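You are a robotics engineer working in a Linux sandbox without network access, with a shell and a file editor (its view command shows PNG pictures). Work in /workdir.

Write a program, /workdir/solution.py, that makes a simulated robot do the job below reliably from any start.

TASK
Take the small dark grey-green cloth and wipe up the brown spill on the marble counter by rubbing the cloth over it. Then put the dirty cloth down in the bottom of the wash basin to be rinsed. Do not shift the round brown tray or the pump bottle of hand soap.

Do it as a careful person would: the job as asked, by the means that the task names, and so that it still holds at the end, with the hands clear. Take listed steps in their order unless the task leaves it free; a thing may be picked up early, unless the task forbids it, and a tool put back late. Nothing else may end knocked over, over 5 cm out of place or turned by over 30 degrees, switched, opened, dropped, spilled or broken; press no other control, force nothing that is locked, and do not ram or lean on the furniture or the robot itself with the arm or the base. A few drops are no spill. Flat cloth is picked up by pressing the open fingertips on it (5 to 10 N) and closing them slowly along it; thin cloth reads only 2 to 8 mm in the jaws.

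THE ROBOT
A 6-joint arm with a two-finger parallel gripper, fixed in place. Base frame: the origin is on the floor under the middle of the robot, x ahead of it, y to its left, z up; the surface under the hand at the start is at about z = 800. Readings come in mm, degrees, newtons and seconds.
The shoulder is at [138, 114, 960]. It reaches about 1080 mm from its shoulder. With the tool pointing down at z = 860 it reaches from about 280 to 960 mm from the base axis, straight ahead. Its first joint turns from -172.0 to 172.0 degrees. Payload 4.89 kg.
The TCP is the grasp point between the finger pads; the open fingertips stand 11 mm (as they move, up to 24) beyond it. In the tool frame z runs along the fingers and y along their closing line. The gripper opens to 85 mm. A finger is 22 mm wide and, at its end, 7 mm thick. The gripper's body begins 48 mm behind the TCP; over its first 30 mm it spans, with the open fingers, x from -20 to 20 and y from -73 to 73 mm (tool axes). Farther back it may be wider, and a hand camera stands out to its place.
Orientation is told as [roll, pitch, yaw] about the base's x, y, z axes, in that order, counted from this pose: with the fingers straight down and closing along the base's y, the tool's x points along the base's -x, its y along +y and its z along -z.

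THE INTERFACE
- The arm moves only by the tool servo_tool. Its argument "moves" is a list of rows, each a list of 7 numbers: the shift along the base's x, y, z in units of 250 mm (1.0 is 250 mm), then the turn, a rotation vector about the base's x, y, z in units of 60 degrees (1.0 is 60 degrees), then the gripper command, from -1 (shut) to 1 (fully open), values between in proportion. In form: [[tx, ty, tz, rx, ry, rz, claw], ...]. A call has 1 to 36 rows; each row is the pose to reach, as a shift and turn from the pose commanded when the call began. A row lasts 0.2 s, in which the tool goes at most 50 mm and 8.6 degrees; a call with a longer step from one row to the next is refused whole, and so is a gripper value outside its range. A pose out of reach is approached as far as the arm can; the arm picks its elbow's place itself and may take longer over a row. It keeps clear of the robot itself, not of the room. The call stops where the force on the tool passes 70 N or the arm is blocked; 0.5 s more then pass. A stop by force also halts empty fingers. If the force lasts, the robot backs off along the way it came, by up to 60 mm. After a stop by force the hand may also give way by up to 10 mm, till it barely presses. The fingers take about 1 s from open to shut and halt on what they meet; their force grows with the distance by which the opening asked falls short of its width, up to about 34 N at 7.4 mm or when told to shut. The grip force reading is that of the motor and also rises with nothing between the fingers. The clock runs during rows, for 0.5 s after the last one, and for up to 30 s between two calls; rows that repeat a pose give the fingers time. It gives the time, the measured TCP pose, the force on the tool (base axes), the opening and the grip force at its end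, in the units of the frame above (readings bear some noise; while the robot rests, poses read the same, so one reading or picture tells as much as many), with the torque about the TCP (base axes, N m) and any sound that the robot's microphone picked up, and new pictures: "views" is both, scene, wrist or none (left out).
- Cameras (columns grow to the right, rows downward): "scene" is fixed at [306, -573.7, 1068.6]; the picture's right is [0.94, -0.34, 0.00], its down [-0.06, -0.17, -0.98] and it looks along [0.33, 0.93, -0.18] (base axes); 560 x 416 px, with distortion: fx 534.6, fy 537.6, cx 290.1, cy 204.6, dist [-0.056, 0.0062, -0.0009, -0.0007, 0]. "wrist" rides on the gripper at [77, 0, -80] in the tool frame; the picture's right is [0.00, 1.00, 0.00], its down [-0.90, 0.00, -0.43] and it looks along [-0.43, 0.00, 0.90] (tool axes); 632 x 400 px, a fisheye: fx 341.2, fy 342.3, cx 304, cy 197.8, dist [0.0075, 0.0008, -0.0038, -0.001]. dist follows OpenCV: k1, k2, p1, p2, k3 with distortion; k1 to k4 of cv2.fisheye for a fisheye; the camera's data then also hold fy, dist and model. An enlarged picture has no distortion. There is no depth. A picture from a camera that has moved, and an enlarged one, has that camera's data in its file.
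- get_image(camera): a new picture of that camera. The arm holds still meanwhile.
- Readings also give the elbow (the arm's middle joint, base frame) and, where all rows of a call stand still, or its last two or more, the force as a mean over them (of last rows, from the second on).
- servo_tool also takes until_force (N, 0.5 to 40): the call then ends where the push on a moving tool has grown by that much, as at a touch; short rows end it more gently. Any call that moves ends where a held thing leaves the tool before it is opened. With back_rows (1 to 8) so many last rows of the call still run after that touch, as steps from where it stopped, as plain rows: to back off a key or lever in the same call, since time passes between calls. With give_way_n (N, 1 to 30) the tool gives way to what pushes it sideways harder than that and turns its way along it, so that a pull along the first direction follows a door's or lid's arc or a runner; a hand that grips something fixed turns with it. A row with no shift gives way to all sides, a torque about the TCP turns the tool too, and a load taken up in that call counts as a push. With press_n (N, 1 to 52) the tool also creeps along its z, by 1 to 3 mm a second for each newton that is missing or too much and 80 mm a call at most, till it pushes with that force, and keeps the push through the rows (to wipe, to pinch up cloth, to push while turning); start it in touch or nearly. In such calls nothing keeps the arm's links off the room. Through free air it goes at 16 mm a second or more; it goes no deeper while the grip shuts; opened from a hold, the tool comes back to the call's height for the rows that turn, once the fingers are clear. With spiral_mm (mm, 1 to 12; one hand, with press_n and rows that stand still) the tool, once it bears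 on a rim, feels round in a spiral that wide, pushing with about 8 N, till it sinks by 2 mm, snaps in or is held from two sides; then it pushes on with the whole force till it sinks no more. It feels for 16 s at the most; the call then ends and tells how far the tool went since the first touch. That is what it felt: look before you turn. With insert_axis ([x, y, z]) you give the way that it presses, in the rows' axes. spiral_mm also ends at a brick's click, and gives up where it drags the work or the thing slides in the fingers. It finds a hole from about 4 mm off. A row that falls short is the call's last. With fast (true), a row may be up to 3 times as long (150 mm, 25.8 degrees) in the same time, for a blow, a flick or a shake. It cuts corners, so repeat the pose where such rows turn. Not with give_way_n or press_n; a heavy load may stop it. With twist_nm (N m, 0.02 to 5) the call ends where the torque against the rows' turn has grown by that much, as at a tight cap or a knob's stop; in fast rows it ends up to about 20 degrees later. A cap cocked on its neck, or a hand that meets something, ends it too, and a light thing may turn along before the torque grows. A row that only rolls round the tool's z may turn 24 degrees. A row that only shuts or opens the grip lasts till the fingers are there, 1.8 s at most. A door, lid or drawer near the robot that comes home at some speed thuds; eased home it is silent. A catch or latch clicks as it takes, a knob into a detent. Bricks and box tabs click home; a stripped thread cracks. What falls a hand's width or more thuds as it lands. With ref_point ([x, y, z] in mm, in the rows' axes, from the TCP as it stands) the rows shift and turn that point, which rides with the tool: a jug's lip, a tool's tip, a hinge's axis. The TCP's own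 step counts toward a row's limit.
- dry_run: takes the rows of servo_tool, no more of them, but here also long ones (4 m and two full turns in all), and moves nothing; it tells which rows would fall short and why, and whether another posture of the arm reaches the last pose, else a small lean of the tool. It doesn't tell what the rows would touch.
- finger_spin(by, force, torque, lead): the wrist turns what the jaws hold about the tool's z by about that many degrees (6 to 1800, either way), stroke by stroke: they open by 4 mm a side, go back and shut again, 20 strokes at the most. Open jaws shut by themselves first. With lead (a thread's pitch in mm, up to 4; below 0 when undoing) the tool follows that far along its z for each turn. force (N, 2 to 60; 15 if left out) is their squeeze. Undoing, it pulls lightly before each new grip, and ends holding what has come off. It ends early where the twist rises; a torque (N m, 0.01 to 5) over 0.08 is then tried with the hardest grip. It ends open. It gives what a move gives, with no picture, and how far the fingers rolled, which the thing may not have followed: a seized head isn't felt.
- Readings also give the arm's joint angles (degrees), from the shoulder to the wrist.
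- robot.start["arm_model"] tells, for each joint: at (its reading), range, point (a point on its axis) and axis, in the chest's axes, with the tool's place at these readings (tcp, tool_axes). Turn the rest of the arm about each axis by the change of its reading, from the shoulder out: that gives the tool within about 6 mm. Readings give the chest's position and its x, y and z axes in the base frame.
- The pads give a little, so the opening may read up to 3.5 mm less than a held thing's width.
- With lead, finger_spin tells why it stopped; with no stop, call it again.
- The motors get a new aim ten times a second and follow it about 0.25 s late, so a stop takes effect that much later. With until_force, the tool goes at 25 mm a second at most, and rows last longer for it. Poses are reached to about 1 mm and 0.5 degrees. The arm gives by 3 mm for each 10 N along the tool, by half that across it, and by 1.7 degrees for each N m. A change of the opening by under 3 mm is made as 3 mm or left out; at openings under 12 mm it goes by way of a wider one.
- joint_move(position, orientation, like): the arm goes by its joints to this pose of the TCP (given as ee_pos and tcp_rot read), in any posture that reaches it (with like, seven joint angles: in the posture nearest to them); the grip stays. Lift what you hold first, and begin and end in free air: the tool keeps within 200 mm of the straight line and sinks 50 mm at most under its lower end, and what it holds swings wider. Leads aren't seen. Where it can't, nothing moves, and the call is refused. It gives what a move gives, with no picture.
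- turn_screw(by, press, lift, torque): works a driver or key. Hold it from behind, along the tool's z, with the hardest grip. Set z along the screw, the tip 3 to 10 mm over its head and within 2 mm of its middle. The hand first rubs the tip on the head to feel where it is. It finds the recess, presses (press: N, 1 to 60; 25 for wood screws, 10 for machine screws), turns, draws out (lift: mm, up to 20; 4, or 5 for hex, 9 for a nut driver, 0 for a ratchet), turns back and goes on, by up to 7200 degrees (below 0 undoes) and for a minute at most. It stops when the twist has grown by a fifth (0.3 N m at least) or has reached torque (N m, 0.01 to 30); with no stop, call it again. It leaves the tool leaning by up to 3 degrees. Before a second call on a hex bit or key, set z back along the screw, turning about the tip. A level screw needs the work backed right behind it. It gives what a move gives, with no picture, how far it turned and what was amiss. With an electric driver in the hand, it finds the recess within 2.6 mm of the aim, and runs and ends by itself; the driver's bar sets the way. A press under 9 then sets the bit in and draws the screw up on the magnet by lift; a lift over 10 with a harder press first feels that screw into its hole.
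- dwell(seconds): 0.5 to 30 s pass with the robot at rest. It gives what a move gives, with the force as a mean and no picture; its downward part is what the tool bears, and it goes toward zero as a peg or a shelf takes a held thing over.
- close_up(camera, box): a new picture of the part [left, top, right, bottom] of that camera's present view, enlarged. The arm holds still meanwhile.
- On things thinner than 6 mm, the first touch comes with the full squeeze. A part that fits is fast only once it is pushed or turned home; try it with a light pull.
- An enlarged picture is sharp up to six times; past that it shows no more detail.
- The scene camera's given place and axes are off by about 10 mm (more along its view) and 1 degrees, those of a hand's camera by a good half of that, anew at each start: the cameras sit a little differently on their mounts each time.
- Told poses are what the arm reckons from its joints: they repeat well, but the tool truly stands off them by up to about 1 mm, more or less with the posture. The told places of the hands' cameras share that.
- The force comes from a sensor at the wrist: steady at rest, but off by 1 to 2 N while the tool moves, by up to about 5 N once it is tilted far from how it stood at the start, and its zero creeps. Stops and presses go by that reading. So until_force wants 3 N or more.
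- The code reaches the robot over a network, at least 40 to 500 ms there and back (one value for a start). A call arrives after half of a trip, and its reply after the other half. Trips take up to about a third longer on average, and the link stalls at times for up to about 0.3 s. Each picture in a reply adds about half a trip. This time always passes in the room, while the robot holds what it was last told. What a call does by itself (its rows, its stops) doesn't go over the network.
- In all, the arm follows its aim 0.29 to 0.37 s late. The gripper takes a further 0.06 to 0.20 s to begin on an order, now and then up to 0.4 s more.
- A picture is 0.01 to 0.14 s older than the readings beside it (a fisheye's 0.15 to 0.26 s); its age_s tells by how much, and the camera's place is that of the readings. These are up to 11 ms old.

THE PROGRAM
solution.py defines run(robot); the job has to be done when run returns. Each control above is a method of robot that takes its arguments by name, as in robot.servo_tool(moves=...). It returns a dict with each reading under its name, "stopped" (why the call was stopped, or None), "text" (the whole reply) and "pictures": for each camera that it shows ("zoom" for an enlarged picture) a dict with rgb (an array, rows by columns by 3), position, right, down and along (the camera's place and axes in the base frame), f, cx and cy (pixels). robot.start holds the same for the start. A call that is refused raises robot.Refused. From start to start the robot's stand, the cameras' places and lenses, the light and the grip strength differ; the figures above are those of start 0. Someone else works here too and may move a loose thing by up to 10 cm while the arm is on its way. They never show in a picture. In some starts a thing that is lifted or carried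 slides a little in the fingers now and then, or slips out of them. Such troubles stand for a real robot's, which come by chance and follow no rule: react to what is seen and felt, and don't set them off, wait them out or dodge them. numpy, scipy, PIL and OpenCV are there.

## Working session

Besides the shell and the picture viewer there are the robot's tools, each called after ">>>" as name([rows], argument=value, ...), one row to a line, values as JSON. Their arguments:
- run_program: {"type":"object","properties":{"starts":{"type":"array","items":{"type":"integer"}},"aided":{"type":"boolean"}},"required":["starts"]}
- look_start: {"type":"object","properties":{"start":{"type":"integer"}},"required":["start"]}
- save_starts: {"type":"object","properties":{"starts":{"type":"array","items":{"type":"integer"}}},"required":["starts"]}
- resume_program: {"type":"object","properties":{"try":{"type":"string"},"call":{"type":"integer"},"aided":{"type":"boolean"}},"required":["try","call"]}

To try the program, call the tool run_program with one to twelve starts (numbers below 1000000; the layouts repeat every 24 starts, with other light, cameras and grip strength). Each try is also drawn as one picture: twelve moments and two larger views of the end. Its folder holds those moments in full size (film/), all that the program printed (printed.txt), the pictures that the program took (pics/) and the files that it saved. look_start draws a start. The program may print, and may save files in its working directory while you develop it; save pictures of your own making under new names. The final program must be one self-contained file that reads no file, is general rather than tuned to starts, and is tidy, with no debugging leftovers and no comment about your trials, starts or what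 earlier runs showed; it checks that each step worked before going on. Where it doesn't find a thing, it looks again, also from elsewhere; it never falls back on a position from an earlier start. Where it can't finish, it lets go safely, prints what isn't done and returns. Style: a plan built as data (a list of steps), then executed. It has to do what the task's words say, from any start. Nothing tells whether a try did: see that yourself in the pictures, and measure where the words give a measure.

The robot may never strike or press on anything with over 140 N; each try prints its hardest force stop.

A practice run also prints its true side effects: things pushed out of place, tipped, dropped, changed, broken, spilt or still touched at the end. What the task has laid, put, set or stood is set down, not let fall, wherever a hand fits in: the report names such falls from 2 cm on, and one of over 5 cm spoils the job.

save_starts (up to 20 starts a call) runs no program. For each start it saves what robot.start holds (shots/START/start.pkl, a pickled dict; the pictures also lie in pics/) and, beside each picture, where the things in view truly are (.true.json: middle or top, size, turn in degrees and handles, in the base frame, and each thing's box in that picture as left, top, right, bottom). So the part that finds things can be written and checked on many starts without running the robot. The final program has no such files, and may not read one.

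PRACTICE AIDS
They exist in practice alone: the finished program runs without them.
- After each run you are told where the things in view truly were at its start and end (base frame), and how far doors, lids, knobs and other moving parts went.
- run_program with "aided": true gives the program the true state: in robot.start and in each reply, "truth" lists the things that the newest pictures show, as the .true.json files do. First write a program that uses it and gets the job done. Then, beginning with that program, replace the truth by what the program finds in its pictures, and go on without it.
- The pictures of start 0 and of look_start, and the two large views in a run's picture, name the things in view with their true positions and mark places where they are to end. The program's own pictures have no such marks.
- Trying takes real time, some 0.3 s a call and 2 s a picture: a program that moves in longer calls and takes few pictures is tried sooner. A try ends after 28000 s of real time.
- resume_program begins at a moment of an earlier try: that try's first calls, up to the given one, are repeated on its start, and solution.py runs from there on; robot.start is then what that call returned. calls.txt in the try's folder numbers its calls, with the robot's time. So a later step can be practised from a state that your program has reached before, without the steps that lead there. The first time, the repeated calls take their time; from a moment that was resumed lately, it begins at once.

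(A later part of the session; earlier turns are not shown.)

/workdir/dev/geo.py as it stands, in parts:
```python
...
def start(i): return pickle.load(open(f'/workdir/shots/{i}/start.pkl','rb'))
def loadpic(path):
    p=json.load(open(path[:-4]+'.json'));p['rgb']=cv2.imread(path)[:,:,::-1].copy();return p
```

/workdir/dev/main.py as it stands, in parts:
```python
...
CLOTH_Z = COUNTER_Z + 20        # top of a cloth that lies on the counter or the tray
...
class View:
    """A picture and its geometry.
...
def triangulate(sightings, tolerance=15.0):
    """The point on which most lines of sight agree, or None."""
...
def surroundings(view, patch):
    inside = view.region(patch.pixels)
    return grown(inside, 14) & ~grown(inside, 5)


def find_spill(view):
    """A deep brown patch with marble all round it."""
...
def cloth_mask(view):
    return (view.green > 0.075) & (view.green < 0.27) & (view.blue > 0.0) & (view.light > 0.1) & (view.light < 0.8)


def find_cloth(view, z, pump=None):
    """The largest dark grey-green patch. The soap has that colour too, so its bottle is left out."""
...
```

```bash
cd /workdir && cat dev/wrap.py && cat dev/geo.py && cat dev/mont.py && cat dev/t1.py && ls runs && ls runs/008_start31 runs/008_start31/pics
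```

```text
# ---- development wrapper
class Logged:
    def __init__(s, robot):
        s._r = robot; s.start = robot.start; s.Refused = robot.Refused; s.f = open("log.txt", "w"); s.n = 0
    def __getattr__(s, name):
        fn = getattr(s._r, name)
        def call(**kw):
            r = fn(**kw); s.n += 1
            if name == "dry_run":
                s.f.write(f"{s.n} dry {r['text'][:60]}\n")
            else:
                c = [(t['centre'], t['top_z'], t['lies_open']) for t in r.get('truth', []) if t['name'] == 'cleaning cloth']
                o = {k: v for k, v in kw.items() if k != 'moves'}
                s.f.write(f"{s.n} {name[:5]} {o} n={len(kw.get('moves', []))} t={r.get('time_s')} {r.get('ee_pos')} {r.get('tcp_rot')} F={r.get('ft_force')} w={r.get('width')} {c} {(r['stopped'] or '')[:90]}\n")
            s.f.flush()
            return r
        return call
_run = run
def run(robot):
    _run(Logged(robot))
import numpy as np,cv2,pickle,json
def project(pic,P):
    P=np.asarray(P,float)
    d=P-np.asarray(pic['position'],float)
    x=d@np.asarray(pic['right']);y=d@np.asarray(pic['down']);z=d@np.asarray(pic['along'])
    f=pic['f'];fy=pic.get('fy',f);k=pic.get('dist')
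    if pic.get('model')=='fisheye':
        r=np.hypot(x,y)+1e-9;t=np.arctan2(r,z);t2=t*t
        td=t*(1+t2*(k[0]+t2*(k[1]+t2*(k[2]+t2*k[3]))))
        u=x/r*td;v=y/r*td;ok=t<1.4
    else:
        ok=z>1;zz=np.where(ok,z,1);u=x/zz;v=y/zz
        if k is not None and len(k)>=5:
            r2=u*u+v*v;s=1+r2*(k[0]+r2*(k[1]+r2*k[4]));ok&=r2<2
            u,v=u*s+2*k[2]*u*v+k[3]*(r2+2*u*u),v*s+k[2]*(r2+2*v*v)+2*k[3]*u*v
    return np.stack([np.where(ok,pic['cx']+f*u,-1e4),np.where(ok,pic['cy']+fy*v,-1e4)],-1)
def ortho(pic,x0,x1,y0,y1,z,res=1.0,grid=True):
    xs=np.arange(x1,x0,-res);ys=np.arange(y1,y0,-res)
    X,Y=np.meshgrid(xs,ys,indexing='ij')
    uv=project(pic,np.stack([X,Y,np.full_like(X,z)],-1)).astype(np.float32)
    im=cv2.remap(pic['rgb'],uv[...,0],uv[...,1],cv2.INTER_CUBIC)[:,:,::-1].copy()
    if grid:
        for x in range(int(np.ceil(x0/50)*50),int(x1),50):
            r=int((x1-x)/res);cv2.line(im,(0,r),(8,r),(0,255,255),1);cv2.putText(im,str(x),(10,r+4),0,0.4,(0,255,255),1)
            for y in range(int(np.ceil(y0/50)*50),int(y1),50):
                cv2.drawMarker(im,(int((y1-y)/res),r),(255,255,0),cv2.MARKER_CROSS,5,1)
        for y in range(int(np.ceil(y0/50)*50),int(y1),50):
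            c=int((y1-y)/res);cv2.putText(im,str(y),(c-12,14),0,0.4,(0,255,255),1)
    return im
def start(i): return pickle.load(open(f'/workdir/shots/{i}/start.pkl','rb'))
def loadpic(path):
    p=json.load(open(path[:-4]+'.json'));p['rgb']=cv2.imread(path)[:,:,::-1].copy();return p
import sys,cv2,glob,numpy as np,os
run=sys.argv[1]; pat=sys.argv[2] if len(sys.argv)>2 else '*'
cols=int(sys.argv[3]) if len(sys.argv)>3 else 3
a=int(sys.argv[4]) if len(sys.argv)>4 else 0
b=int(sys.argv[5]) if len(sys.argv)>5 else 999
fs=[]
for p in pat.split(','): fs+=glob.glob(f'{run}/pics/*{p}.png')
fs=[f for f in sorted(fs) if a<=int(os.path.basename(f)[:3])<=b]
W=1896//max(cols,3);H=int(W*400/632)
ims=[]
for f in fs:
    im=cv2.imread(f);s=min(W/im.shape[1],H/im.shape[0]);im=cv2.resize(im,None,fx=s,fy=s,interpolation=cv2.INTER_AREA)
    im=(255*(im/255.)**0.75).astype(np.uint8)
    o=np.zeros((H,W,3),np.uint8);o[:im.shape[0],:im.shape[1]]=im[:H,:W]
    cv2.putText(o,os.path.basename(f)[:-4],(5,18),0,0.6,(0,255,255),2);ims.append(o)
while len(ims)%cols: ims.append(np.zeros((H,W,3),np.uint8))
cv2.imwrite('/workdir/dev/a.png',np.vstack([np.hstack(ims[r:r+cols]) for r in range(0,len(ims),cols)]))
import sys;sys.path.insert(0,'dev')
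from geo import loadpic
from main import *
import glob,time
np.set_printoptions(precision=0,suppress=True)
S=[1,2,3,4,5,6,7,9,16,18,20,23]
def off(s): return np.array([*({0:(50,0),1:(0,-50),2:(0,0)}[s%3] if s<12 else (0,0)),0])
for s in S:
    P=[loadpic(f) for f in sorted(glob.glob(f'runs/006_start{s}/pics/*wrist.png'))[1:7]]; o=off(s)
    v=View(P[0]); sp=find_spill(v); m=np.median(v.rgb[surroundings(v,sp)],axis=0)
    b0=find_basin(v); c0=find_cloth(v,CLOTH_Z)
    V=[View(p,m) for p in P]
    rim=Ellipse.around(b0.outline); sd=sight_drain(v,b0,rim); dr=sd[0]+sd[1]*(646-sd[0][2])/sd[1][2]
    pump=triangulate([x for x in map(sight_pump,(V[1],V[3])) if x is not None])
    cl=[find_cloth(x,CLOTH_Z,pump) for x in V]; sp2=find_spill(V[2]); lo,hi=clear_counter(V[2],sp2)
    tr=[find_tray(V[i]) for i in (1,3)]
    ct=triangulate([V[i].sighting(cl[i].centre) for i in (1,3)])
    r=Room(); r.rim=rim;r.pump=pump;r.tray=tr[1];r.counter_end=hi[1];r.drain=dr; t=time.time(); p=r.pinches(cl[4])[0]; t=time.time()-t
    print(s,'sp',(sp.centre-o)[:2],(sp2.centre-o)[:2],'box',lo-o[:2],hi-o[:2],'rim',rim.centre-o[:2],'dr',(dr-o)[:2],'pump',pump-o,'tray',[None if x is None else np.r_[x.centre-o[:2],1/np.linalg.norm(x.to_unit,axis=1)] for x in tr])
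    print('   cloth',*[(c.centre-o-[770,491,0])[:2] if c else None for c in [c0]+cl[1:]],ct-o,int(cl[4].area),'pinch',p.pos-o,p.rot.as_euler('xyz',degrees=True),round(r.clearance(p)),round(t,2))
002_start1
004_start0
005_start0
006_start1
006_start16
006_start18
006_start2
006_start20
006_start23
006_start3
006_start4
006_start5
006_start6
006_start7
006_start9
007_start3
008_start30
008_start31
008_start32
008_start33
runs/008_start31:
calls.txt
film
film.png
log.txt
pics
printed.txt
solution.py

runs/008_start31/pics:
000_scene.json
000_scene.png
000_wrist.json
000_wrist.png
003_wrist.json
003_wrist.png
007_wrist.json
007_wrist.png
011_wrist.json
011_wrist.png
014_wrist.json
014_wrist.png
018_wrist.json
018_wrist.png
022_wrist.json
022_wrist.png
026_wrist.json
026_wrist.png
029_wrist.json
029_wrist.png
033_wrist.json
033_wrist.png
037_wrist.json
037_wrist.png
```

```bash
cd /workdir && sed -n 345,445p dev/main.py
```

```text
        self.pump = None
        self.counter_end = np.inf       # no part of the hand goes far past it: glass can't be seen

    @property
    def floor_z(self):
        """The basin's floor; taken as shallow where the drain wasn't seen."""
        return COUNTER_Z - 100 if self.drain is None else self.drain[2]

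    def basin_bottom(self):
        """A place on the basin's floor, near its lowest point but off the plug."""
        place = self.rim.centre
        if self.drain is not None:
            offset = self.drain[:2] - place
            distance = np.linalg.norm(offset) + 1e-9
            place = place + offset * (distance - 70) / distance
        return np.array([*place, self.floor_z])

    def in_basin(self, point):
        return self.rim.radius(point) < 1

    def ground(self, points):
        """The height of the surface under these points."""
        z = np.full(np.shape(points)[:-1], COUNTER_Z)
        if self.rim is not None:
            z = z - (COUNTER_Z - self.floor_z) * np.sqrt(np.clip(1 - self.rim.radius(points) ** 2.5, 0, 1))
        if self.tray is not None:
            radius = self.tray.radius(points)
            z = np.where(radius < 1.08, np.interp(radius, [0.8, 0.95], [COUNTER_Z + 5, TRAY_RIM_Z]), z)
        return z

    def clearance(self, pose, balls=HAND):
        centres, radii = pose.points(balls[:, :3]), balls[:, 3]
        gaps = [centres[:, 2] - self.ground(centres), self.counter_end + 30 - centres[:, 1]]
        if self.pump is not None:
            offsets = centres - self.pump
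            offsets[:, 2] = np.maximum(offsets[:, 2] + 15, 0)
            gaps.append(np.linalg.norm(offsets, axis=1) - BOTTLE_RADIUS)
        return np.min(np.array(gaps) - radii)

    def route(self, start, goal, balls):
        """Waypoints to the goal: straight if that is clear, else lifted as little as it takes."""
        wanted = min(MARGIN, self.clearance(start, balls), self.clearance(goal, balls)) - 2
        routes = [[start, goal]]
        routes += [[start, start.raised_to(z), goal.raised_to(z), goal] for z in np.arange(CARRY_Z, 1150, 40)]
        for route in routes:
            if all(self.clearance(pose, balls) >= wanted for pose in interpolate(route, 20)):
                return route[1:]
        raise Setback("no clear way for the hand")

    def pinches(self, cloth):
        """Poses for pinching the cloth along its length, best first."""
        _, sides, angle = cv2.minAreaRect(cloth.outline)
        slimness = min(max(sides) / min(sides) - 1, 0.5)
        square_on = (angle + (0 if sides[0] > sides[1] else 90)) % 180 - 90
        rated = []
        for turn, lean, dx, dy in itertools.product(range(-90, 91, 15), (15, 0, 22), (0, -12, 12), (0, -12, 12)):
            yaw = square_on + turn
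            if abs(yaw) > 100:
                continue
            pose = Pose.of(Pose.of(cloth.centre, yaw).points([dx - lean / 4, dy, 0]), yaw, lean)
            tips = pose.points(FINGERTIPS)
            under_tips = self.ground(tips)
            room = min(self.clearance(pose), self.clearance(pose.shifted([0, 0, 60])))
            if room < 0:
                continue
            cost = (slimness * abs(turn) / 8 + abs(yaw) / 45 + abs(lean - 15) / 10 + np.hypot(dx, dy) / 12
                    + np.ptp(under_tips) / 5 + max(0, MARGIN - room) / 2)
            if self.drain is not None:
                to_plug = np.linalg.norm(np.linspace(*tips, 7)[:, :2] - self.drain[:2], axis=1).min()
                cost += max(0, 45 - to_plug) / 5
            rated.append((cost, pose))
        return [pose for _, pose in sorted(rated, key=lambda pair: pair[0])]


# -------------------------------------------------------------------------- the arm

class Arm:
    """Moves in absolute poses, on top of the robot's relative rows."""

    def __init__(self, robot):
        self.robot = robot
        self.reading = robot.start
        self.claw = OPEN

    @property
    def pose(self):
        return Pose(np.array(self.reading["ee_pos"], float),
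                    Rotation.from_euler("xyz", self.reading["tcp_rot"], degrees=True))

    @property
    def holding(self):
        return self.claw == SHUT and self.reading["width"] > EMPTY_WIDTH

    def rows(self, poses):
        gaps = [self.pose.gap_to(pose) for pose in poses]
        return [[*map(float, shift / 250), *map(float, turn / 60), self.claw] for shift, turn in gaps]

    def reaches(self, pose):
        return "would fall short" not in self.robot.dry_run(moves=self.rows([pose]))

    def follow(self, waypoints, step, **options):
```

```bash
cd /workdir && cut -c1-150 runs/008_start31/log.txt | head -45; python3 dev/mont.py runs/008_start31 wrist 3 1 20
```

```text
1 servo {} n=3 t=1.6 [348.3, 267.3, 1100.1] [0.1, 0.5, -0.2] F=[0.2, 0.2, -0.3] w=85.1 [([770.0, 441.0, 814.0], 831.0, 0.18)] 
2 servo {} n=6 t=4.1 [500.9, 150.0, 1149.8] [0.0, -7.7, -0.1] F=[-0.2, 0.0, -0.2] w=85.1 [([770.0, 441.0, 814.0], 831.0, 0.18)] 
3 get_i {'camera': 'wrist'} n=0 t=None None None F=None w=None [([770.0, 441.0, 814.0], 831.0, 0.18)] 
4 dry every row is in reach
5 servo {} n=6 t=8.0 [690.5, 78.3, 1147.9] [0.0, -1.0, 0.0] F=[-0.2, 0.4, 0.4] w=85.1 [([770.0, 441.0, 814.0], 831.0, 0.18)] 
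6 get_i {'camera': 'wrist'} n=0 t=None None None F=None w=None [([770.0, 441.0, 814.0], 831.0, 0.18)] 
7 dry every row is in reach
8 servo {} n=6 t=11.8 [694.7, 64.8, 1147.5] [0.0, -0.6, 30.2] F=[0.0, 0.3, 0.3] w=85.1 [([770.0, 441.0, 814.0], 831.0, 0.18)] 
9 get_i {'camera': 'wrist'} n=0 t=None None None F=None w=None [([770.0, 441.0, 814.0], 831.0, 0.18)] 
10 dry every row is in reach
11 servo {} n=10 t=16.4 [695.3, 93.0, 1147.5] [-0.1, -0.4, -30.0] F=[-0.1, 0.0, 0.2] w=85.1 [([770.0, 441.0, 814.0], 831.0, 0.18)] 
12 get_i {'camera': 'wrist'} n=0 t=None None None F=None w=None [([770.0, 441.0, 814.0], 831.0, 0.18)] 
13 dry every row is in reach
14 servo {} n=10 t=20.9 [558.2, 427.2, 1011.2] [0.1, 3.1, -0.2] F=[0.0, 0.2, 0.2] w=85.1 [([770.0, 441.0, 814.0], 831.0, 0.18)] 
15 get_i {'camera': 'wrist'} n=0 t=None None None F=None w=None [([770.0, 441.0, 814.0], 831.0, 0.18)] 
16 servo {} n=3 t=23.6 [558.4, 426.9, 1100.2] [0.2, 3.1, -0.2] F=[0.1, 0.1, -0.1] w=85.1 [([770.0, 441.0, 814.0], 831.0, 0.18)] 
17 servo {} n=8 t=26.5 [499.8, 150.0, 1150.3] [-0.2, -7.9, 0.1] F=[0.1, 0.2, 0.3] w=85.1 [([770.0, 441.0, 814.0], 831.0, 0.18)] 
18 get_i {'camera': 'wrist'} n=0 t=None None None F=None w=None [([770.0, 441.0, 814.0], 831.0, 0.18)] 
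19 dry every row is in reach
20 servo {} n=6 t=30.2 [691.2, 79.2, 1147.2] [-0.1, -0.6, 0.1] F=[0.1, 0.4, 0.3] w=85.1 [([770.0, 441.0, 814.0], 831.0, 0.18)] 
21 get_i {'camera': 'wrist'} n=0 t=None None None F=None w=None [([770.0, 441.0, 814.0], 831.0, 0.18)] 
22 dry every row is in reach
23 servo {} n=5 t=34.0 [695.0, 65.3, 1147.9] [0.2, -0.5, 29.9] F=[-0.1, 0.3, 0.1] w=85.1 [([770.0, 441.0, 814.0], 831.0, 0.18)] 
24 get_i {'camera': 'wrist'} n=0 t=None None None F=None w=None [([770.0, 441.0, 814.0], 831.0, 0.18)] 
25 dry every row is in reach
26 servo {} n=9 t=38.4 [695.0, 94.0, 1148.0] [-0.1, -0.6, -29.9] F=[0.0, 0.0, 0.7] w=85.1 [([770.0, 441.0, 814.0], 831.0, 0.18)] 
27 get_i {'camera': 'wrist'} n=0 t=None None None F=None w=None [([770.0, 441.0, 814.0], 831.0, 0.18)] 
28 dry every row is in reach
29 servo {} n=10 t=43.0 [558.5, 427.2, 1010.6] [0.1, 3.4, 0.0] F=[0.1, -0.2, 0.3] w=85.1 [([770.0, 441.0, 814.0], 831.0, 0.18)] 
30 get_i {'camera': 'wrist'} n=0 t=None None None F=None w=None [([770.0, 441.0, 814.0], 831.0, 0.18)] 
```

View /workdir/dev/a.png

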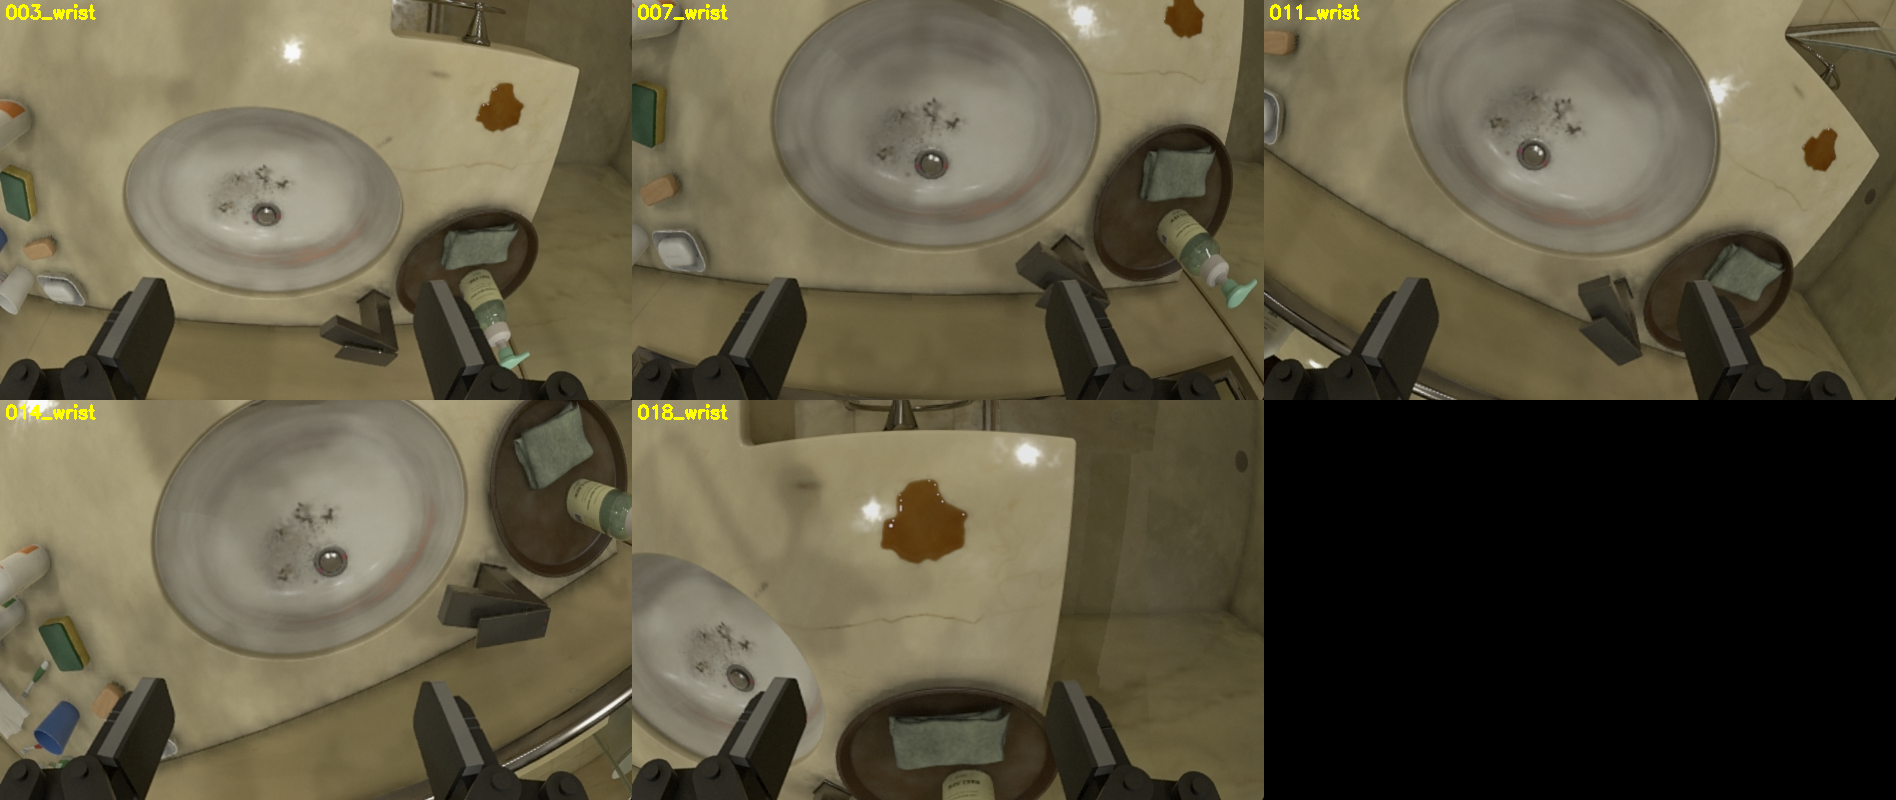

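```bash
cd /workdir && grep -v "dry\|get_i" runs/008_start30/log.txt | cut -c1-190 | sed 's/F=\[[^]]*\]//' | head -70; ls runs/008_start30/pics/*.png | wc -l; python3 dev/mont.py runs/008_start30 wrist 4 1 60
```

```text
1 servo {} n=2 t=1.1 [197.3, 421.3, 1099.7] [0.0, 0.0, 0.0]  w=85.1 [([820.0, 491.0, 814.0], 831.0, 0.18)] 
2 servo {} n=11 t=4.1 [500.2, 149.6, 1150.1] [0.0, -7.9, -0.1]  w=85.1 [([820.0, 491.0, 814.0], 831.0, 0.18)] 
5 servo {} n=7 t=6.9 [732.8, 115.4, 1147.7] [0.0, -0.8, -0.1]  w=85.1 [([820.0, 491.0, 814.0], 831.0, 0.18)] 
8 servo {} n=10 t=10.3 [603.4, 463.7, 1010.7] [0.1, 3.4, 0.2]  w=85.1 [([820.0, 491.0, 814.0], 831.0, 0.18)] 
11 servo {} n=9 t=13.2 [749.8, 420.0, 1086.5] [-0.2, -16.5, 50.2]  w=85.1 [([820.0, 491.0, 814.0], 831.0, 0.18)] 
14 servo {} n=8 t=16.0 [717.7, 487.9, 1085.3] [0.2, -16.5, 0.0]  w=85.1 [([820.0, 491.0, 814.0], 831.0, 0.18)] 
17 servo {} n=5 t=18.1 [726.2, 450.1, 1086.6] [0.0, -16.8, 25.0]  w=85.1 [([820.0, 491.0, 814.0], 831.0, 0.18)] 
20 servo {} n=8 t=20.8 [783.8, 402.7, 1085.2] [-0.1, -16.4, 74.6]  w=85.1 [([820.0, 491.0, 814.0], 831.0, 0.18)] 
23 servo {} n=5 t=23.0 [675.0, 401.6, 1065.7] [0.0, -16.7, 50.4]  w=85.1 [([820.0, 491.0, 814.0], 831.0, 0.18)] 
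26 servo {} n=8 t=25.8 [644.1, 468.9, 1066.1] [-0.1, -16.8, -0.1]  w=85.1 [([820.0, 491.0, 814.0], 831.0, 0.18)] 
29 servo {} n=5 t=27.9 [652.3, 431.5, 1064.9] [0.1, -16.6, 25.0]  w=85.1 [([820.0, 491.0, 814.0], 831.0, 0.18)] 
32 servo {} n=9 t=30.9 [655.6, 513.6, 1066.6] [-0.1, -16.4, -30.2]  w=85.1 [([820.0, 491.0, 814.0], 831.0, 0.18)] 
35 servo {} n=16 t=35.3 [709.0, 383.2, 1065.4] [0.1, -16.9, 75.2]  w=85.1 [([820.0, 491.0, 814.0], 831.0, 0.18)] 
38 servo {} n=9 t=38.4 [777.4, 70.2, 967.6] [0.1, -6.4, 49.8]  w=85.1 [([820.0, 491.0, 814.0], 831.0, 0.18)] 
41 servo {} n=8 t=41.2 [753.7, 120.2, 967.4] [0.1, -6.5, 0.1]  w=85.1 [([820.0, 491.0, 814.0], 831.0, 0.18)] 
44 servo {} n=5 t=43.3 [760.2, 92.4, 967.2] [0.0, -6.5, 24.7]  w=85.1 [([820.0, 491.0, 814.0], 831.0, 0.18)] 
47 servo {} n=10 t=46.7 [525.0, 402.0, 1066.6] [-0.3, -16.9, 50.3]  w=85.1 [([820.0, 491.0, 814.0], 831.0, 0.18)] 
50 servo {} n=8 t=49.5 [494.5, 468.5, 1065.6] [0.1, -16.5, 0.0]  w=85.1 [([820.0, 491.0, 814.0], 831.0, 0.18)] 
53 servo {} n=5 t=51.6 [502.6, 432.1, 1065.5] [0.0, -16.6, 25.1]  w=85.1 [([820.0, 491.0, 814.0], 831.0, 0.18)] 
56 servo {} n=9 t=54.5 [505.1, 513.3, 1065.7] [0.1, -16.4, -30.0]  w=85.1 [([820.0, 491.0, 814.0], 831.0, 0.18)] 
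59 servo {} n=15 t=58.8 [559.3, 383.2, 1065.9] [-0.3, -16.7, 75.2]  w=85.1 [([820.0, 491.0, 814.0], 831.0, 0.18)] 
62 servo {} n=7 t=61.4 [526.0, 151.2, 1065.4] [0.1, -16.5, 49.7]  w=85.1 [([820.0, 491.0, 814.0], 831.0, 0.18)] 
65 servo {} n=8 t=64.2 [493.4, 219.3, 1066.4] [0.1, -16.6, -0.1]  w=85.1 [([820.0, 491.0, 814.0], 831.0, 0.18)] 
68 servo {} n=5 t=66.3 [502.1, 181.0, 1065.7] [0.0, -16.7, 24.9]  w=85.1 [([820.0, 491.0, 814.0], 831.0, 0.18)] 
71 servo {} n=9 t=69.3 [505.9, 263.7, 1065.8] [-0.3, -16.8, -29.6]  w=85.1 [([820.0, 491.0, 814.0], 831.0, 0.18)] 
74 servo {} n=15 t=73.5 [559.7, 133.6, 1065.7] [0.2, -16.4, 74.8]  w=85.1 [([820.0, 491.0, 814.0], 831.0, 0.18)] 
77 servo {} n=9 t=76.5 [749.1, 420.3, 1085.3] [0.0, -16.5, 50.1]  w=85.1 [([820.0, 491.0, 814.0], 831.0, 0.18)] 
80 servo {} n=8 t=79.2 [718.2, 487.9, 1086.4] [0.2, -16.8, 0.1]  w=85.1 [([820.0, 491.0, 814.0], 831.0, 0.18)] 
83 servo {} n=5 t=81.3 [726.9, 450.5, 1085.1] [-0.1, -16.8, 25.0]  w=85.1 [([820.0, 491.0, 814.0], 831.0, 0.18)] 
86 servo {} n=8 t=84.0 [783.2, 401.9, 1086.7] [-0.2, -16.2, 75.1]  w=85.1 [([820.0, 491.0, 814.0], 831.0, 0.18)] 
89 servo {} n=5 t=86.2 [675.6, 401.9, 1065.0] [0.1, -16.8, 49.8]  w=85.1 [([820.0, 491.0, 814.0], 831.0, 0.18)] 
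92 servo {} n=8 t=88.9 [643.7, 469.1, 1066.2] [0.0, -16.4, 0.0]  w=85.1 [([820.0, 491.0, 814.0], 831.0, 0.18)] 
95 servo {} n=5 t=91.1 [652.5, 432.0, 1065.7] [0.4, -16.6, 25.0]  w=85.1 [([820.0, 491.0, 814.0], 831.0, 0.18)] 
98 servo {} n=9 t=94.1 [655.6, 512.8, 1066.0] [-0.4, -16.7, -30.0]  w=85.1 [([820.0, 491.0, 814.0], 831.0, 0.18)] 
101 servo {} n=6 t=96.5 [770.8, 491.2, 898.0] [-0.1, -14.8, 5.4]  w=85.1 [([820.0, 491.0, 814.0], 831.0, 0.18)] 
104 servo {} n=2 t=98.1 [791.8, 490.8, 872.9] [0.3, -15.1, 5.7]  w=85.1 [([820.0, 491.0, 814.0], 831.0, 0.18)] 
105 servo {'until_force': 5.0} n=23 t=101.3 [805.0, 492.7, 826.6] [0.3, -15.1, 5.7]  w=85.1 [([822.0, 492.0, 812.0], 829.0, 0.18)] stopped in row 13: the force on the tool c
107 servo {'press_n': 7.0} n=16 t=107.1 [802.2, 492.4, 838.8] [0.4, -15.6, 6.0]  w=19.2 [([822.0, 494.0, 819.0], 851.0, 0.11)] 
108 servo {} n=5 t=108.9 [790.7, 490.8, 873.4] [0.3, -15.4, 6.0]  w=18.9 [([811.0, 493.0, 849.0], 885.0, 0.09)] 
109 servo {} n=3 t=110.3 [779.8, 489.4, 912.7] [0.3, -15.4, 6.1]  w=18.9 [([800.0, 491.0, 888.0], 924.0, 0.09)] 
110 servo {} n=11 t=113.3 [559.0, 424.1, 895.2] [-0.3, 0.0, 0.1]  w=18.9 [([572.0, 423.0, 866.0], 909.0, 0.09)] 
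111 servo {'until_force': 5.0} n=20 t=116.8 [559.3, 423.7, 838.2] [-0.3, -0.1, -0.2]  w=18.9 [([572.0, 422.0, 815.0], 851.0, 0.11)] stopped in row 14: the force on the tool
112 servo {'press_n': 9.0} n=36 t=124.7 [578.8, 425.2, 835.5] [-0.1, -0.2, -0.2]  w=18.9 [([591.0, 424.0, 814.0], 849.0, 0.11)] 
113 servo {'press_n': 9.0} n=36 t=132.7 [590.4, 479.7, 835.6] [-0.1, -0.2, -0.2]  w=18.9 [([602.0, 479.0, 814.0], 849.0, 0.11)] 
114 servo {'press_n': 9.0} n=30 t=139.5 [545.7, 409.6, 835.3] [0.1, 0.0, -0.1]  w=18.9 [([558.0, 409.0, 814.0], 848.0, 0.11)] 
115 servo {} n=5 t=141.2 [545.1, 408.5, 871.3] [-0.2, 0.2, -0.1]  w=18.2 [([557.0, 407.0, 843.0], 885.0, 0.09)] 
116 servo {} n=3 t=142.7 [545.0, 408.5, 916.4] [-0.2, 0.1, -0.1]  w=18.2 [([557.0, 407.0, 888.0], 930.0, 0.09)] 
117 servo {} n=6 t=144.7 [637.8, 469.4, 1000.1] [-0.2, 0.2, -0.1]  w=18.2 [([650.0, 468.0, 971.0], 1013.0, 0.1)] 
119 servo {} n=7 t=147.1 [627.6, 318.5, 929.7] [0.1, 0.1, 0.0]  w=18.9 [([640.0, 318.0, 901.0], 943.0, 0.09)] 
121 servo {} n=13 t=150.6 [818.3, 120.1, 729.2] [0.1, -0.1, 0.2]  w=18.9 [([831.0, 119.0, 701.0], 743.0, 0.09)] 
122 servo {'until_force': 4} n=35 t=153.6 [818.5, 120.3, 683.1] [0.1, -0.2, 0.2]  w=18.9 [([831.0, 119.0, 660.0], 696.0, 0.11)] stopped in row 12: the force on the tool chan
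123 servo {} n=10 t=157.4 [818.4, 120.3, 682.6] [0.1, -0.2, 0.2]  w=85.1 [([833.0, 116.0, 662.0], 700.0, 0.13)] 
124 servo {} n=5 t=159.1 [818.3, 120.2, 722.7] [0.1, -0.2, 0.2]  w=85.1 [([833.0, 116.0, 662.0], 700.0, 0.13)] 
125 servo {} n=9 t=161.7 [817.6, 120.4, 920.2] [0.1, -0.2, 0.2]  w=85.1 [([833.0, 116.0, 662.0], 700.0, 0.13)] 
127 servo {} n=2 t=163.0 [794.6, 119.7, 958.0] [0.2, -1.7, -0.3]  w=85.1 [([833.0, 116.0, 662.0], 700.0, 0.13)] 
40
```

View /workdir/dev/a.png

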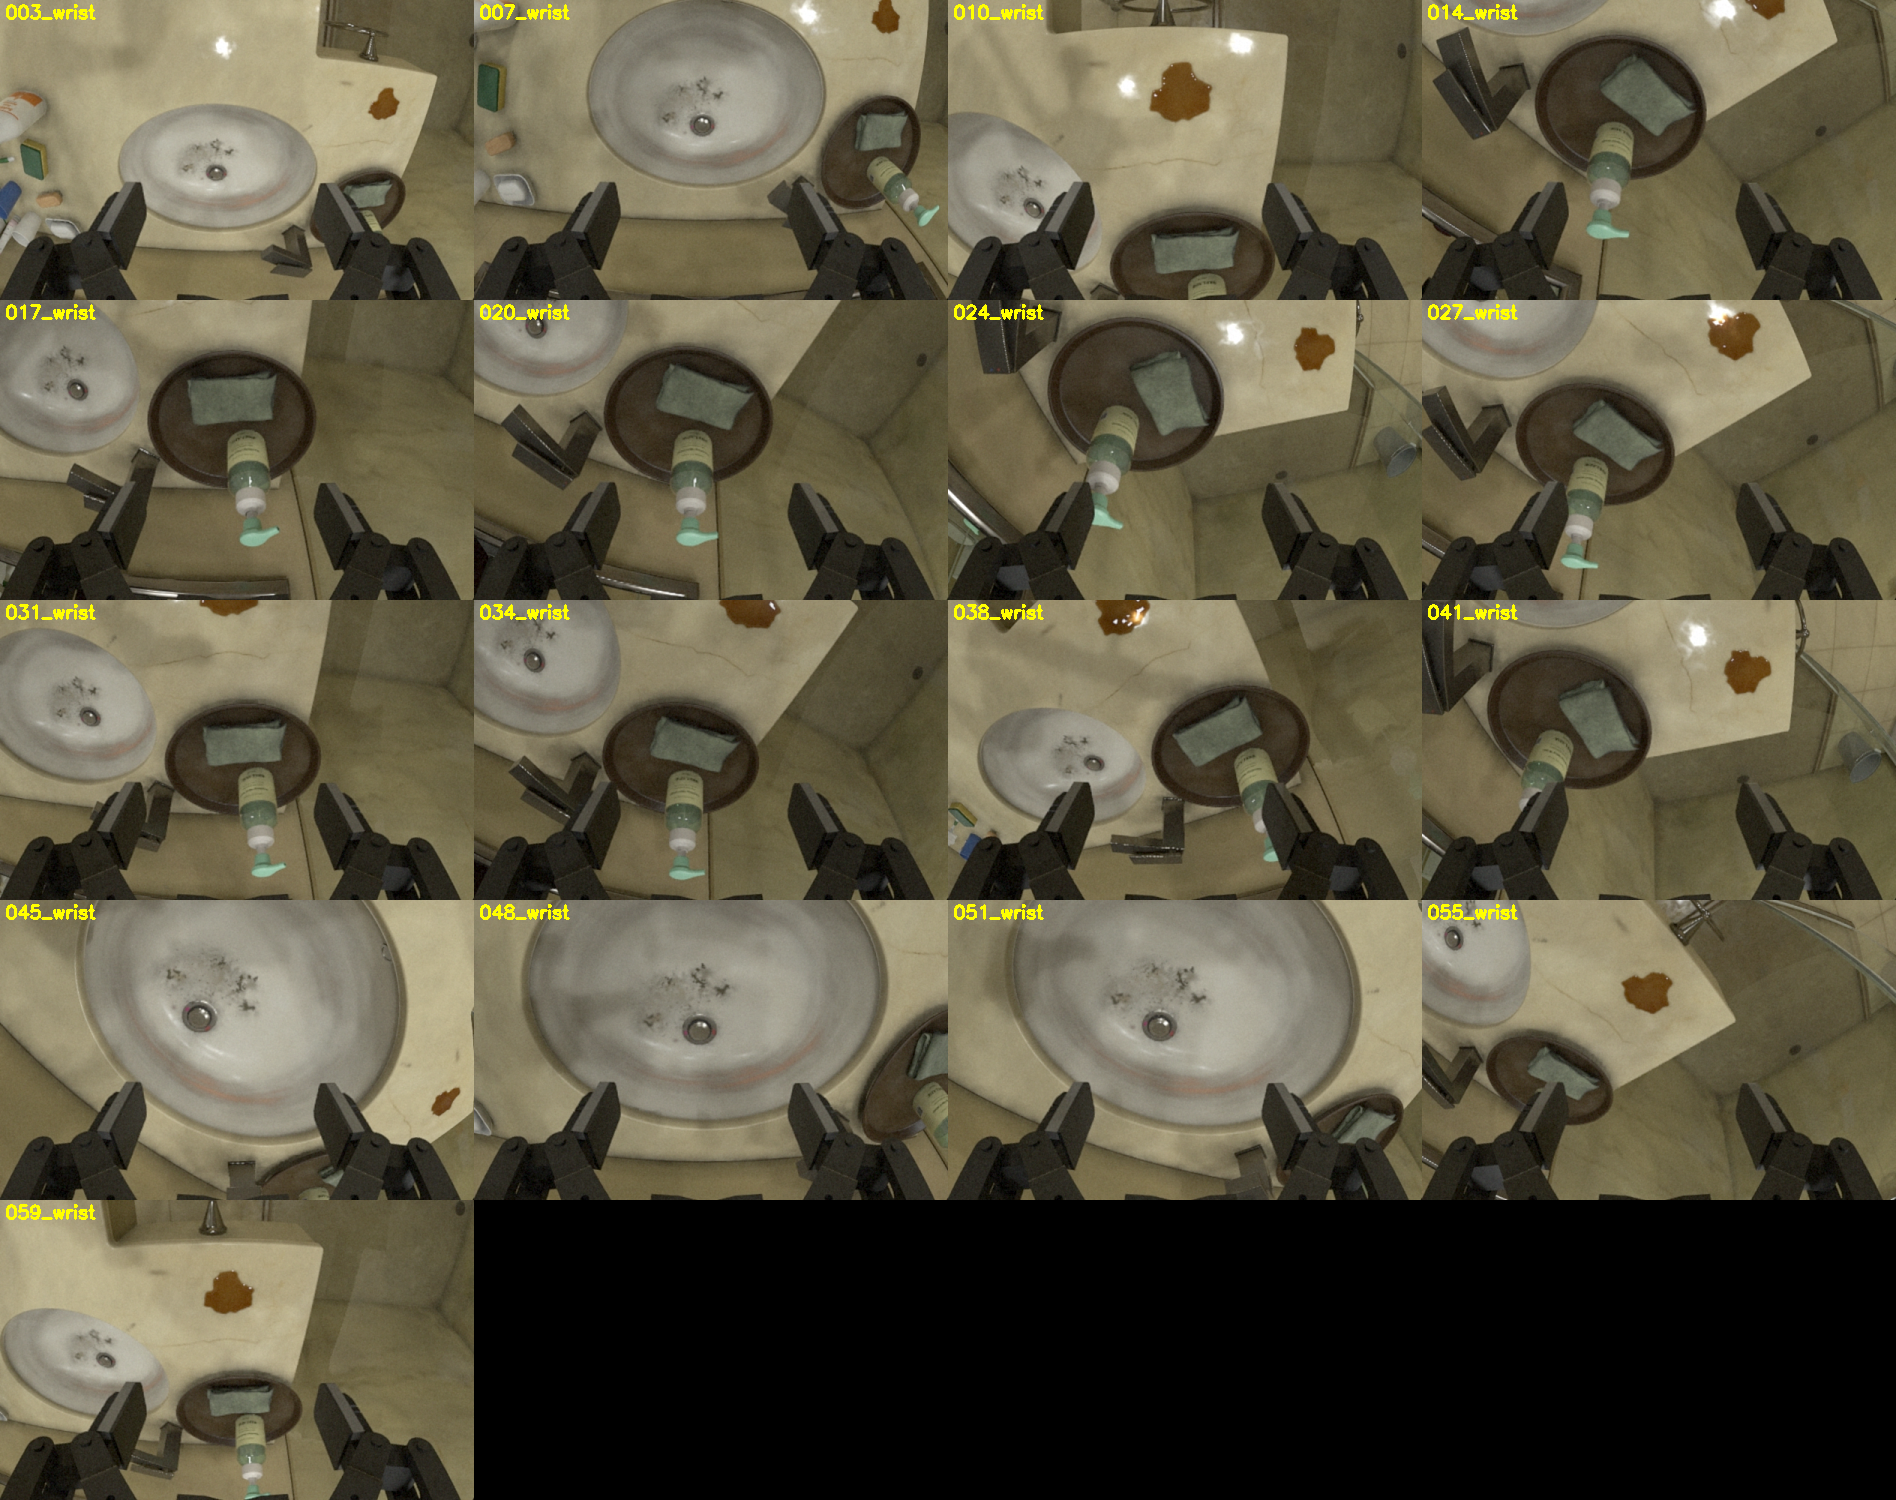

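```bash
cd /workdir && cat > dev/t2.py <<'E'
import sys;sys.path.insert(0,'dev')
from geo import loadpic,start
from main import *
import glob
np.set_printoptions(precision=0,suppress=True)
fs=sorted(glob.glob('runs/008_start30/pics/*wrist.png'))[1:]
P=[loadpic(f) for f in fs]
v=View(P[0]); sp=find_spill(v); m=np.median(v.rgb[surroundings(v,sp)],axis=0)
print(m)
V=[View(p,m) for p in P]
pump=triangulate([x for x in map(sight_pump,V[3:5]) if x is not None]);print(pump)
ims=[]
for f,x in list(zip(fs,V))[:12]:
    c=find_cloth(x,CLOTH_Z,pump)
    print(f[-13:],None if c is None else (c.centre,int(c.area),c.whole))
    im=np.clip(x.rgb,0,255).astype(np.uint8)[:,:,::-1].copy(); im[cloth_mask(x)]=(0,0,255)
    if c is not None: cv2.polylines(im,[c.pixels],True,(255,255,0),1)
    ims.append(im)
cv2.imwrite('dev/a.png',np.vstack([np.hstack(ims[i:i+3]) for i in (3,6)]))
np.set_printoptions(precision=2,suppress=True)
for s in list(range(0,28)):
    S=start(s);p=S['pictures']['wrist'];R=Rotation.from_euler('xyz',S['tcp_rot'],degrees=True)
    a=R.inv().apply(p['along']);print(s,R.inv().apply(np.array(p['position'])-S['ee_pos']).round(0),np.degrees(np.arctan2(a[0],-a[2])).round(1),a[1].round(2),p['f'],p['rgb'].shape,p.get('model'),round(p['cy']))
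E
python3 dev/t2.py
```

```text
[170. 157. 114.]
[909. 524. 983.]
003_wrist.png (array([1394.,  922.,  820.]), 18673, np.True_)
007_wrist.png (array([815., 481., 820.]), 9390, np.True_)
010_wrist.png (array([807., 491., 820.]), 9167, np.True_)
014_wrist.png (array([2195.,  674.,  820.]), 14354, np.True_)
017_wrist.png (array([813., 494., 820.]), 8982, np.True_)
020_wrist.png (array([812., 490., 820.]), 8996, np.True_)
024_wrist.png (array([1934., 1270.,  820.]), 62380, np.True_)
027_wrist.png (array([2065.,  716.,  820.]), 31355, np.True_)
031_wrist.png (array([1708., 1316.,  820.]), 31615, np.True_)
034_wrist.png (array([810., 488., 820.]), 9046, np.True_)
038_wrist.png (array([2066.,  717.,  820.]), 32749, np.True_)
041_wrist.png (array([1776., 1196.,  820.]), 59869, np.True_)
0 [-78.  -0.  79.] 25.4 0.0 341.2 (400, 632, 3) fisheye 198
1 [-78.   0.  79.] 25.5 -0.0 341.2 (400, 632, 3) fisheye 198
2 [-76.  -0.  79.] 25.5 -0.0 341.2 (400, 632, 3) fisheye 198
3 [-78.   0.  79.] 25.5 -0.0 341.2 (400, 632, 3) fisheye 198
4 [-77.   1.  79.] 25.5 -0.0 341.2 (400, 632, 3) fisheye 198
5 [-78.   0.  79.] 25.6 -0.0 341.2 (400, 632, 3) fisheye 198
6 [-78.  -1.  79.] 25.5 0.0 341.2 (400, 632, 3) fisheye 198
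7 [-77.   1.  79.] 25.6 -0.0 341.2 (400, 632, 3) fisheye 198
8 [-76.   0.  79.] 25.4 -0.0 341.2 (400, 632, 3) fisheye 198
9 [-76.  -1.  79.] 25.5 0.0 341.2 (400, 632, 3) fisheye 198
10 [-76.  -1.  79.] 25.4 -0.0 341.2 (400, 632, 3) fisheye 198
11 [-76.   0.  79.] 25.4 -0.0 341.2 (400, 632, 3) fisheye 198
12 [-76.   0.  79.] 25.5 0.0 341.2 (400, 632, 3) fisheye 198
13 [-78.   1.  79.] 25.5 0.0 341.2 (400, 632, 3) fisheye 198
14 [-78.  -1.  79.] 25.4 0.0 341.2 (400, 632, 3) fisheye 198
15 [-78.   1.  79.] 25.6 0.0 341.2 (400, 632, 3) fisheye 198
16 [-77.  -1.  79.] 25.5 0.0 341.2 (400, 632, 3) fisheye 198
17 [-76.  -1.  79.] 25.5 -0.0 341.2 (400, 632, 3) fisheye 198
18 [-77.   1.  79.] 25.5 0.0 341.2 (400, 632, 3) fisheye 198
19 [-78.  -0.  79.] 25.4 -0.0 341.2 (400, 632, 3) fisheye 198
20 [-76.  -1.  79.] 25.5 -0.0 341.2 (400, 632, 3) fisheye 198
21 [-76.   1.  79.] 25.5 0.0 341.2 (400, 632, 3) fisheye 198
22 [-76.  -0.  79.] 25.6 0.0 341.2 (400, 632, 3) fisheye 198
23 [-76.   2.  79.] 25.5 -0.0 341.2 (400, 632, 3) fisheye 198
24 [-78.  -0.  79.] 25.5 -0.0 341.2 (400, 632, 3) fisheye 198
25 [-77.  -1.  79.] 25.6 0.0 341.2 (400, 632, 3) fisheye 198
26 [-77.  -1.  79.] 25.5 0.0 341.2 (400, 632, 3) fisheye 198
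27 [-76.  -1.  79.] 25.6 0.0 341.2 (400, 632, 3) fisheye 198
```

View /workdir/dev/a.png

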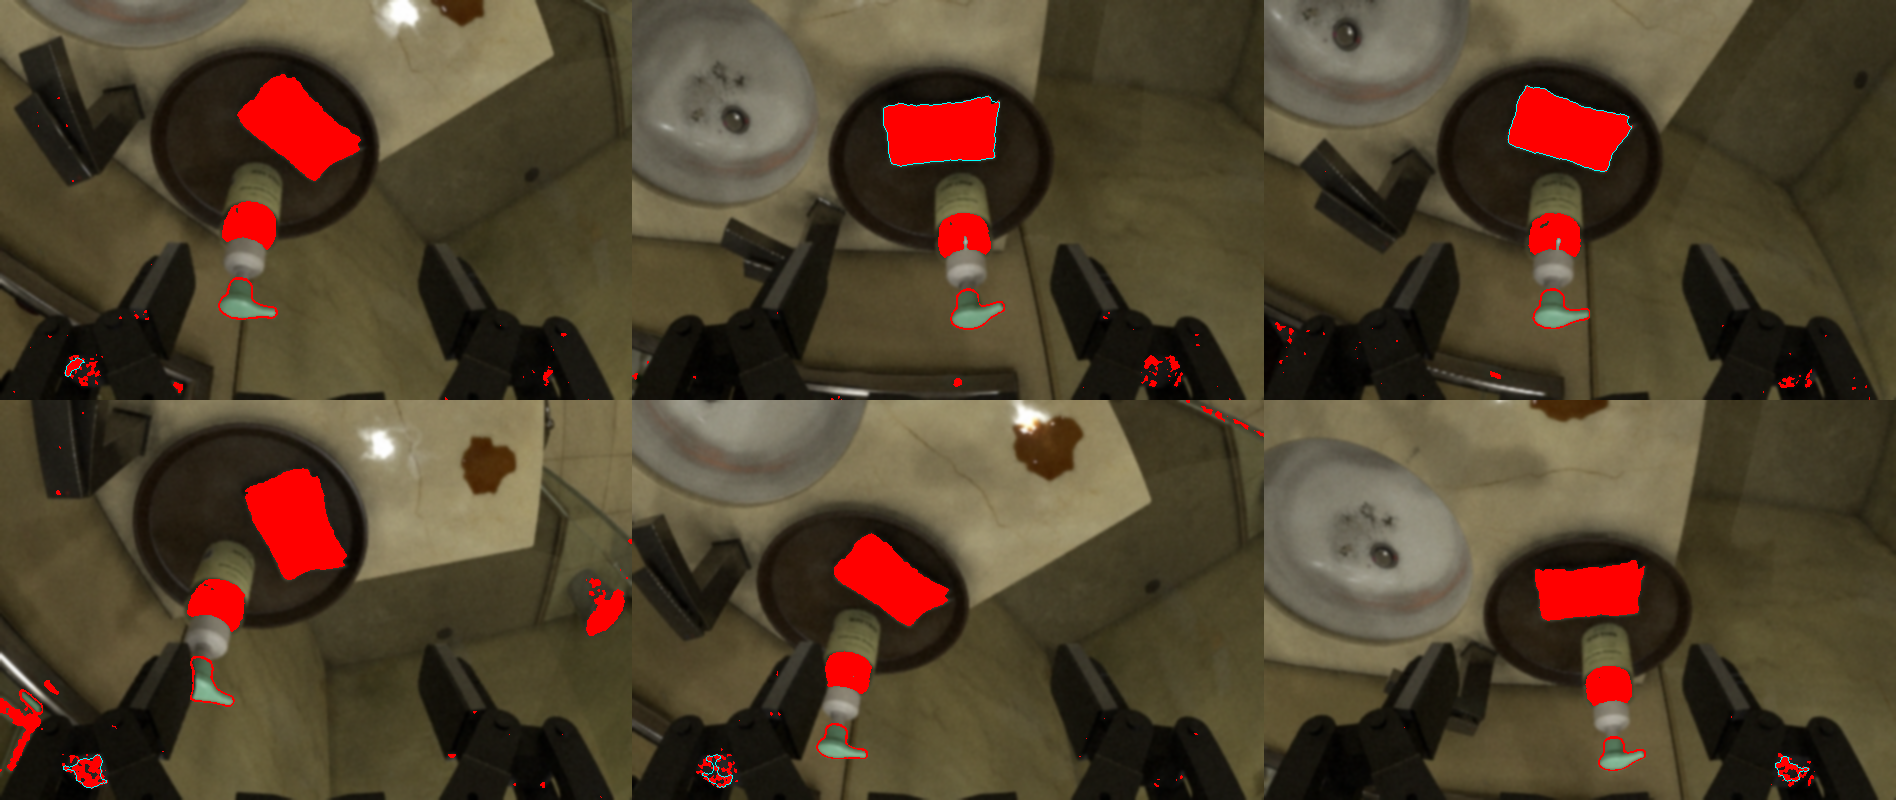

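```bash
cd /workdir && cat > dev/t3.py <<'E'
import sys;sys.path.insert(0,'dev')
from geo import loadpic,start
from main import *
np.set_printoptions(precision=2,suppress=True)
for s in (30,31,32,33):
    p=loadpic(f'runs/008_start{s}/pics/000_wrist.png'); print(s,{k:v for k,v in p.items() if k!='rgb'},p['rgb'].shape)
for s in (48,49):
    S=start(s);p=S['pictures']['wrist'];R=Rotation.from_euler('xyz',S['tcp_rot'],degrees=True)
    a=R.inv().apply(p['along']);print(s,R.inv().apply(np.array(p['position'])-S['ee_pos']).round(0),np.degrees(np.arctan2(a[0],-a[2])).round(1),a[1].round(2),p['f'],p['rgb'].shape,p.get('model'),round(p['cy']))
E
python3 dev/t3.py; head -3 runs/008_start3?/calls.txt | cut -c1-200
```

```text
30 {'position': [119.2, 420.7, 1160.3], 'right': [0.0001, 1.0, 0.0003], 'down': [0.9033, -0.0002, 0.4291], 'along': [0.4291, 0.0003, -0.9033], 'f': 341.2, 'cx': 304.0, 'cy': 197.8, 'fy': 342.3, 'dist': [0.0075, 0.0008, -0.0038, -0.001], 'model': 'fisheye', 'age_s': 0.211} (400, 632, 3)
31 {'position': [272.9, 266.1, 1133.7], 'right': [0.0025, 1.0, 0.0013], 'down': [0.9063, -0.0028, 0.4227], 'along': [0.4227, 0.0001, -0.9063], 'f': 341.2, 'cx': 304.0, 'cy': 197.8, 'fy': 342.3, 'dist': [0.0075, 0.0008, -0.0038, -0.001], 'model': 'fisheye', 'age_s': 0.203} (400, 632, 3)
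32 {'position': [532.4, -99.9, 1156.6], 'right': [0.0012, 1.0, -0.0017], 'down': [0.903, -0.0003, 0.4295], 'along': [0.4295, -0.002, -0.903], 'f': 341.2, 'cx': 304.0, 'cy': 197.8, 'fy': 342.3, 'dist': [0.0075, 0.0008, -0.0038, -0.001], 'model': 'fisheye', 'age_s': 0.19} (400, 632, 3)
33 {'position': [134.7, 436.7, 1183.4], 'right': [0.0013, 1.0, 0.0017], 'down': [0.9025, -0.0019, 0.4307], 'along': [0.4307, 0.001, -0.9025], 'f': 341.2, 'cx': 304.0, 'cy': 197.8, 'fy': 342.3, 'dist': [0.0075, 0.0008, -0.0038, -0.001], 'model': 'fisheye', 'age_s': 0.241} (400, 632, 3)
48 [-77.  -1.  79.] 25.5 0.0 341.2 (400, 632, 3) fisheye 198
49 [-76.  -0.  79.] 25.4 -0.0 341.2 (400, 632, 3) fisheye 198
==> runs/008_start30/calls.txt <==
1 1.1 s servo_tool
2 4.1 s servo_tool
3 4.3 s get_image

==> runs/008_start31/calls.txt <==
1 1.6 s servo_tool
2 4.1 s servo_tool
3 4.6 s get_image

==> runs/008_start32/calls.txt <==
1 1.2 s servo_tool
2 3.8 s servo_tool
3 4.1 s get_image

==> runs/008_start33/calls.txt <==
1 1.1 s servo_tool
2 3.9 s servo_tool
3 4.0 s get_image
```

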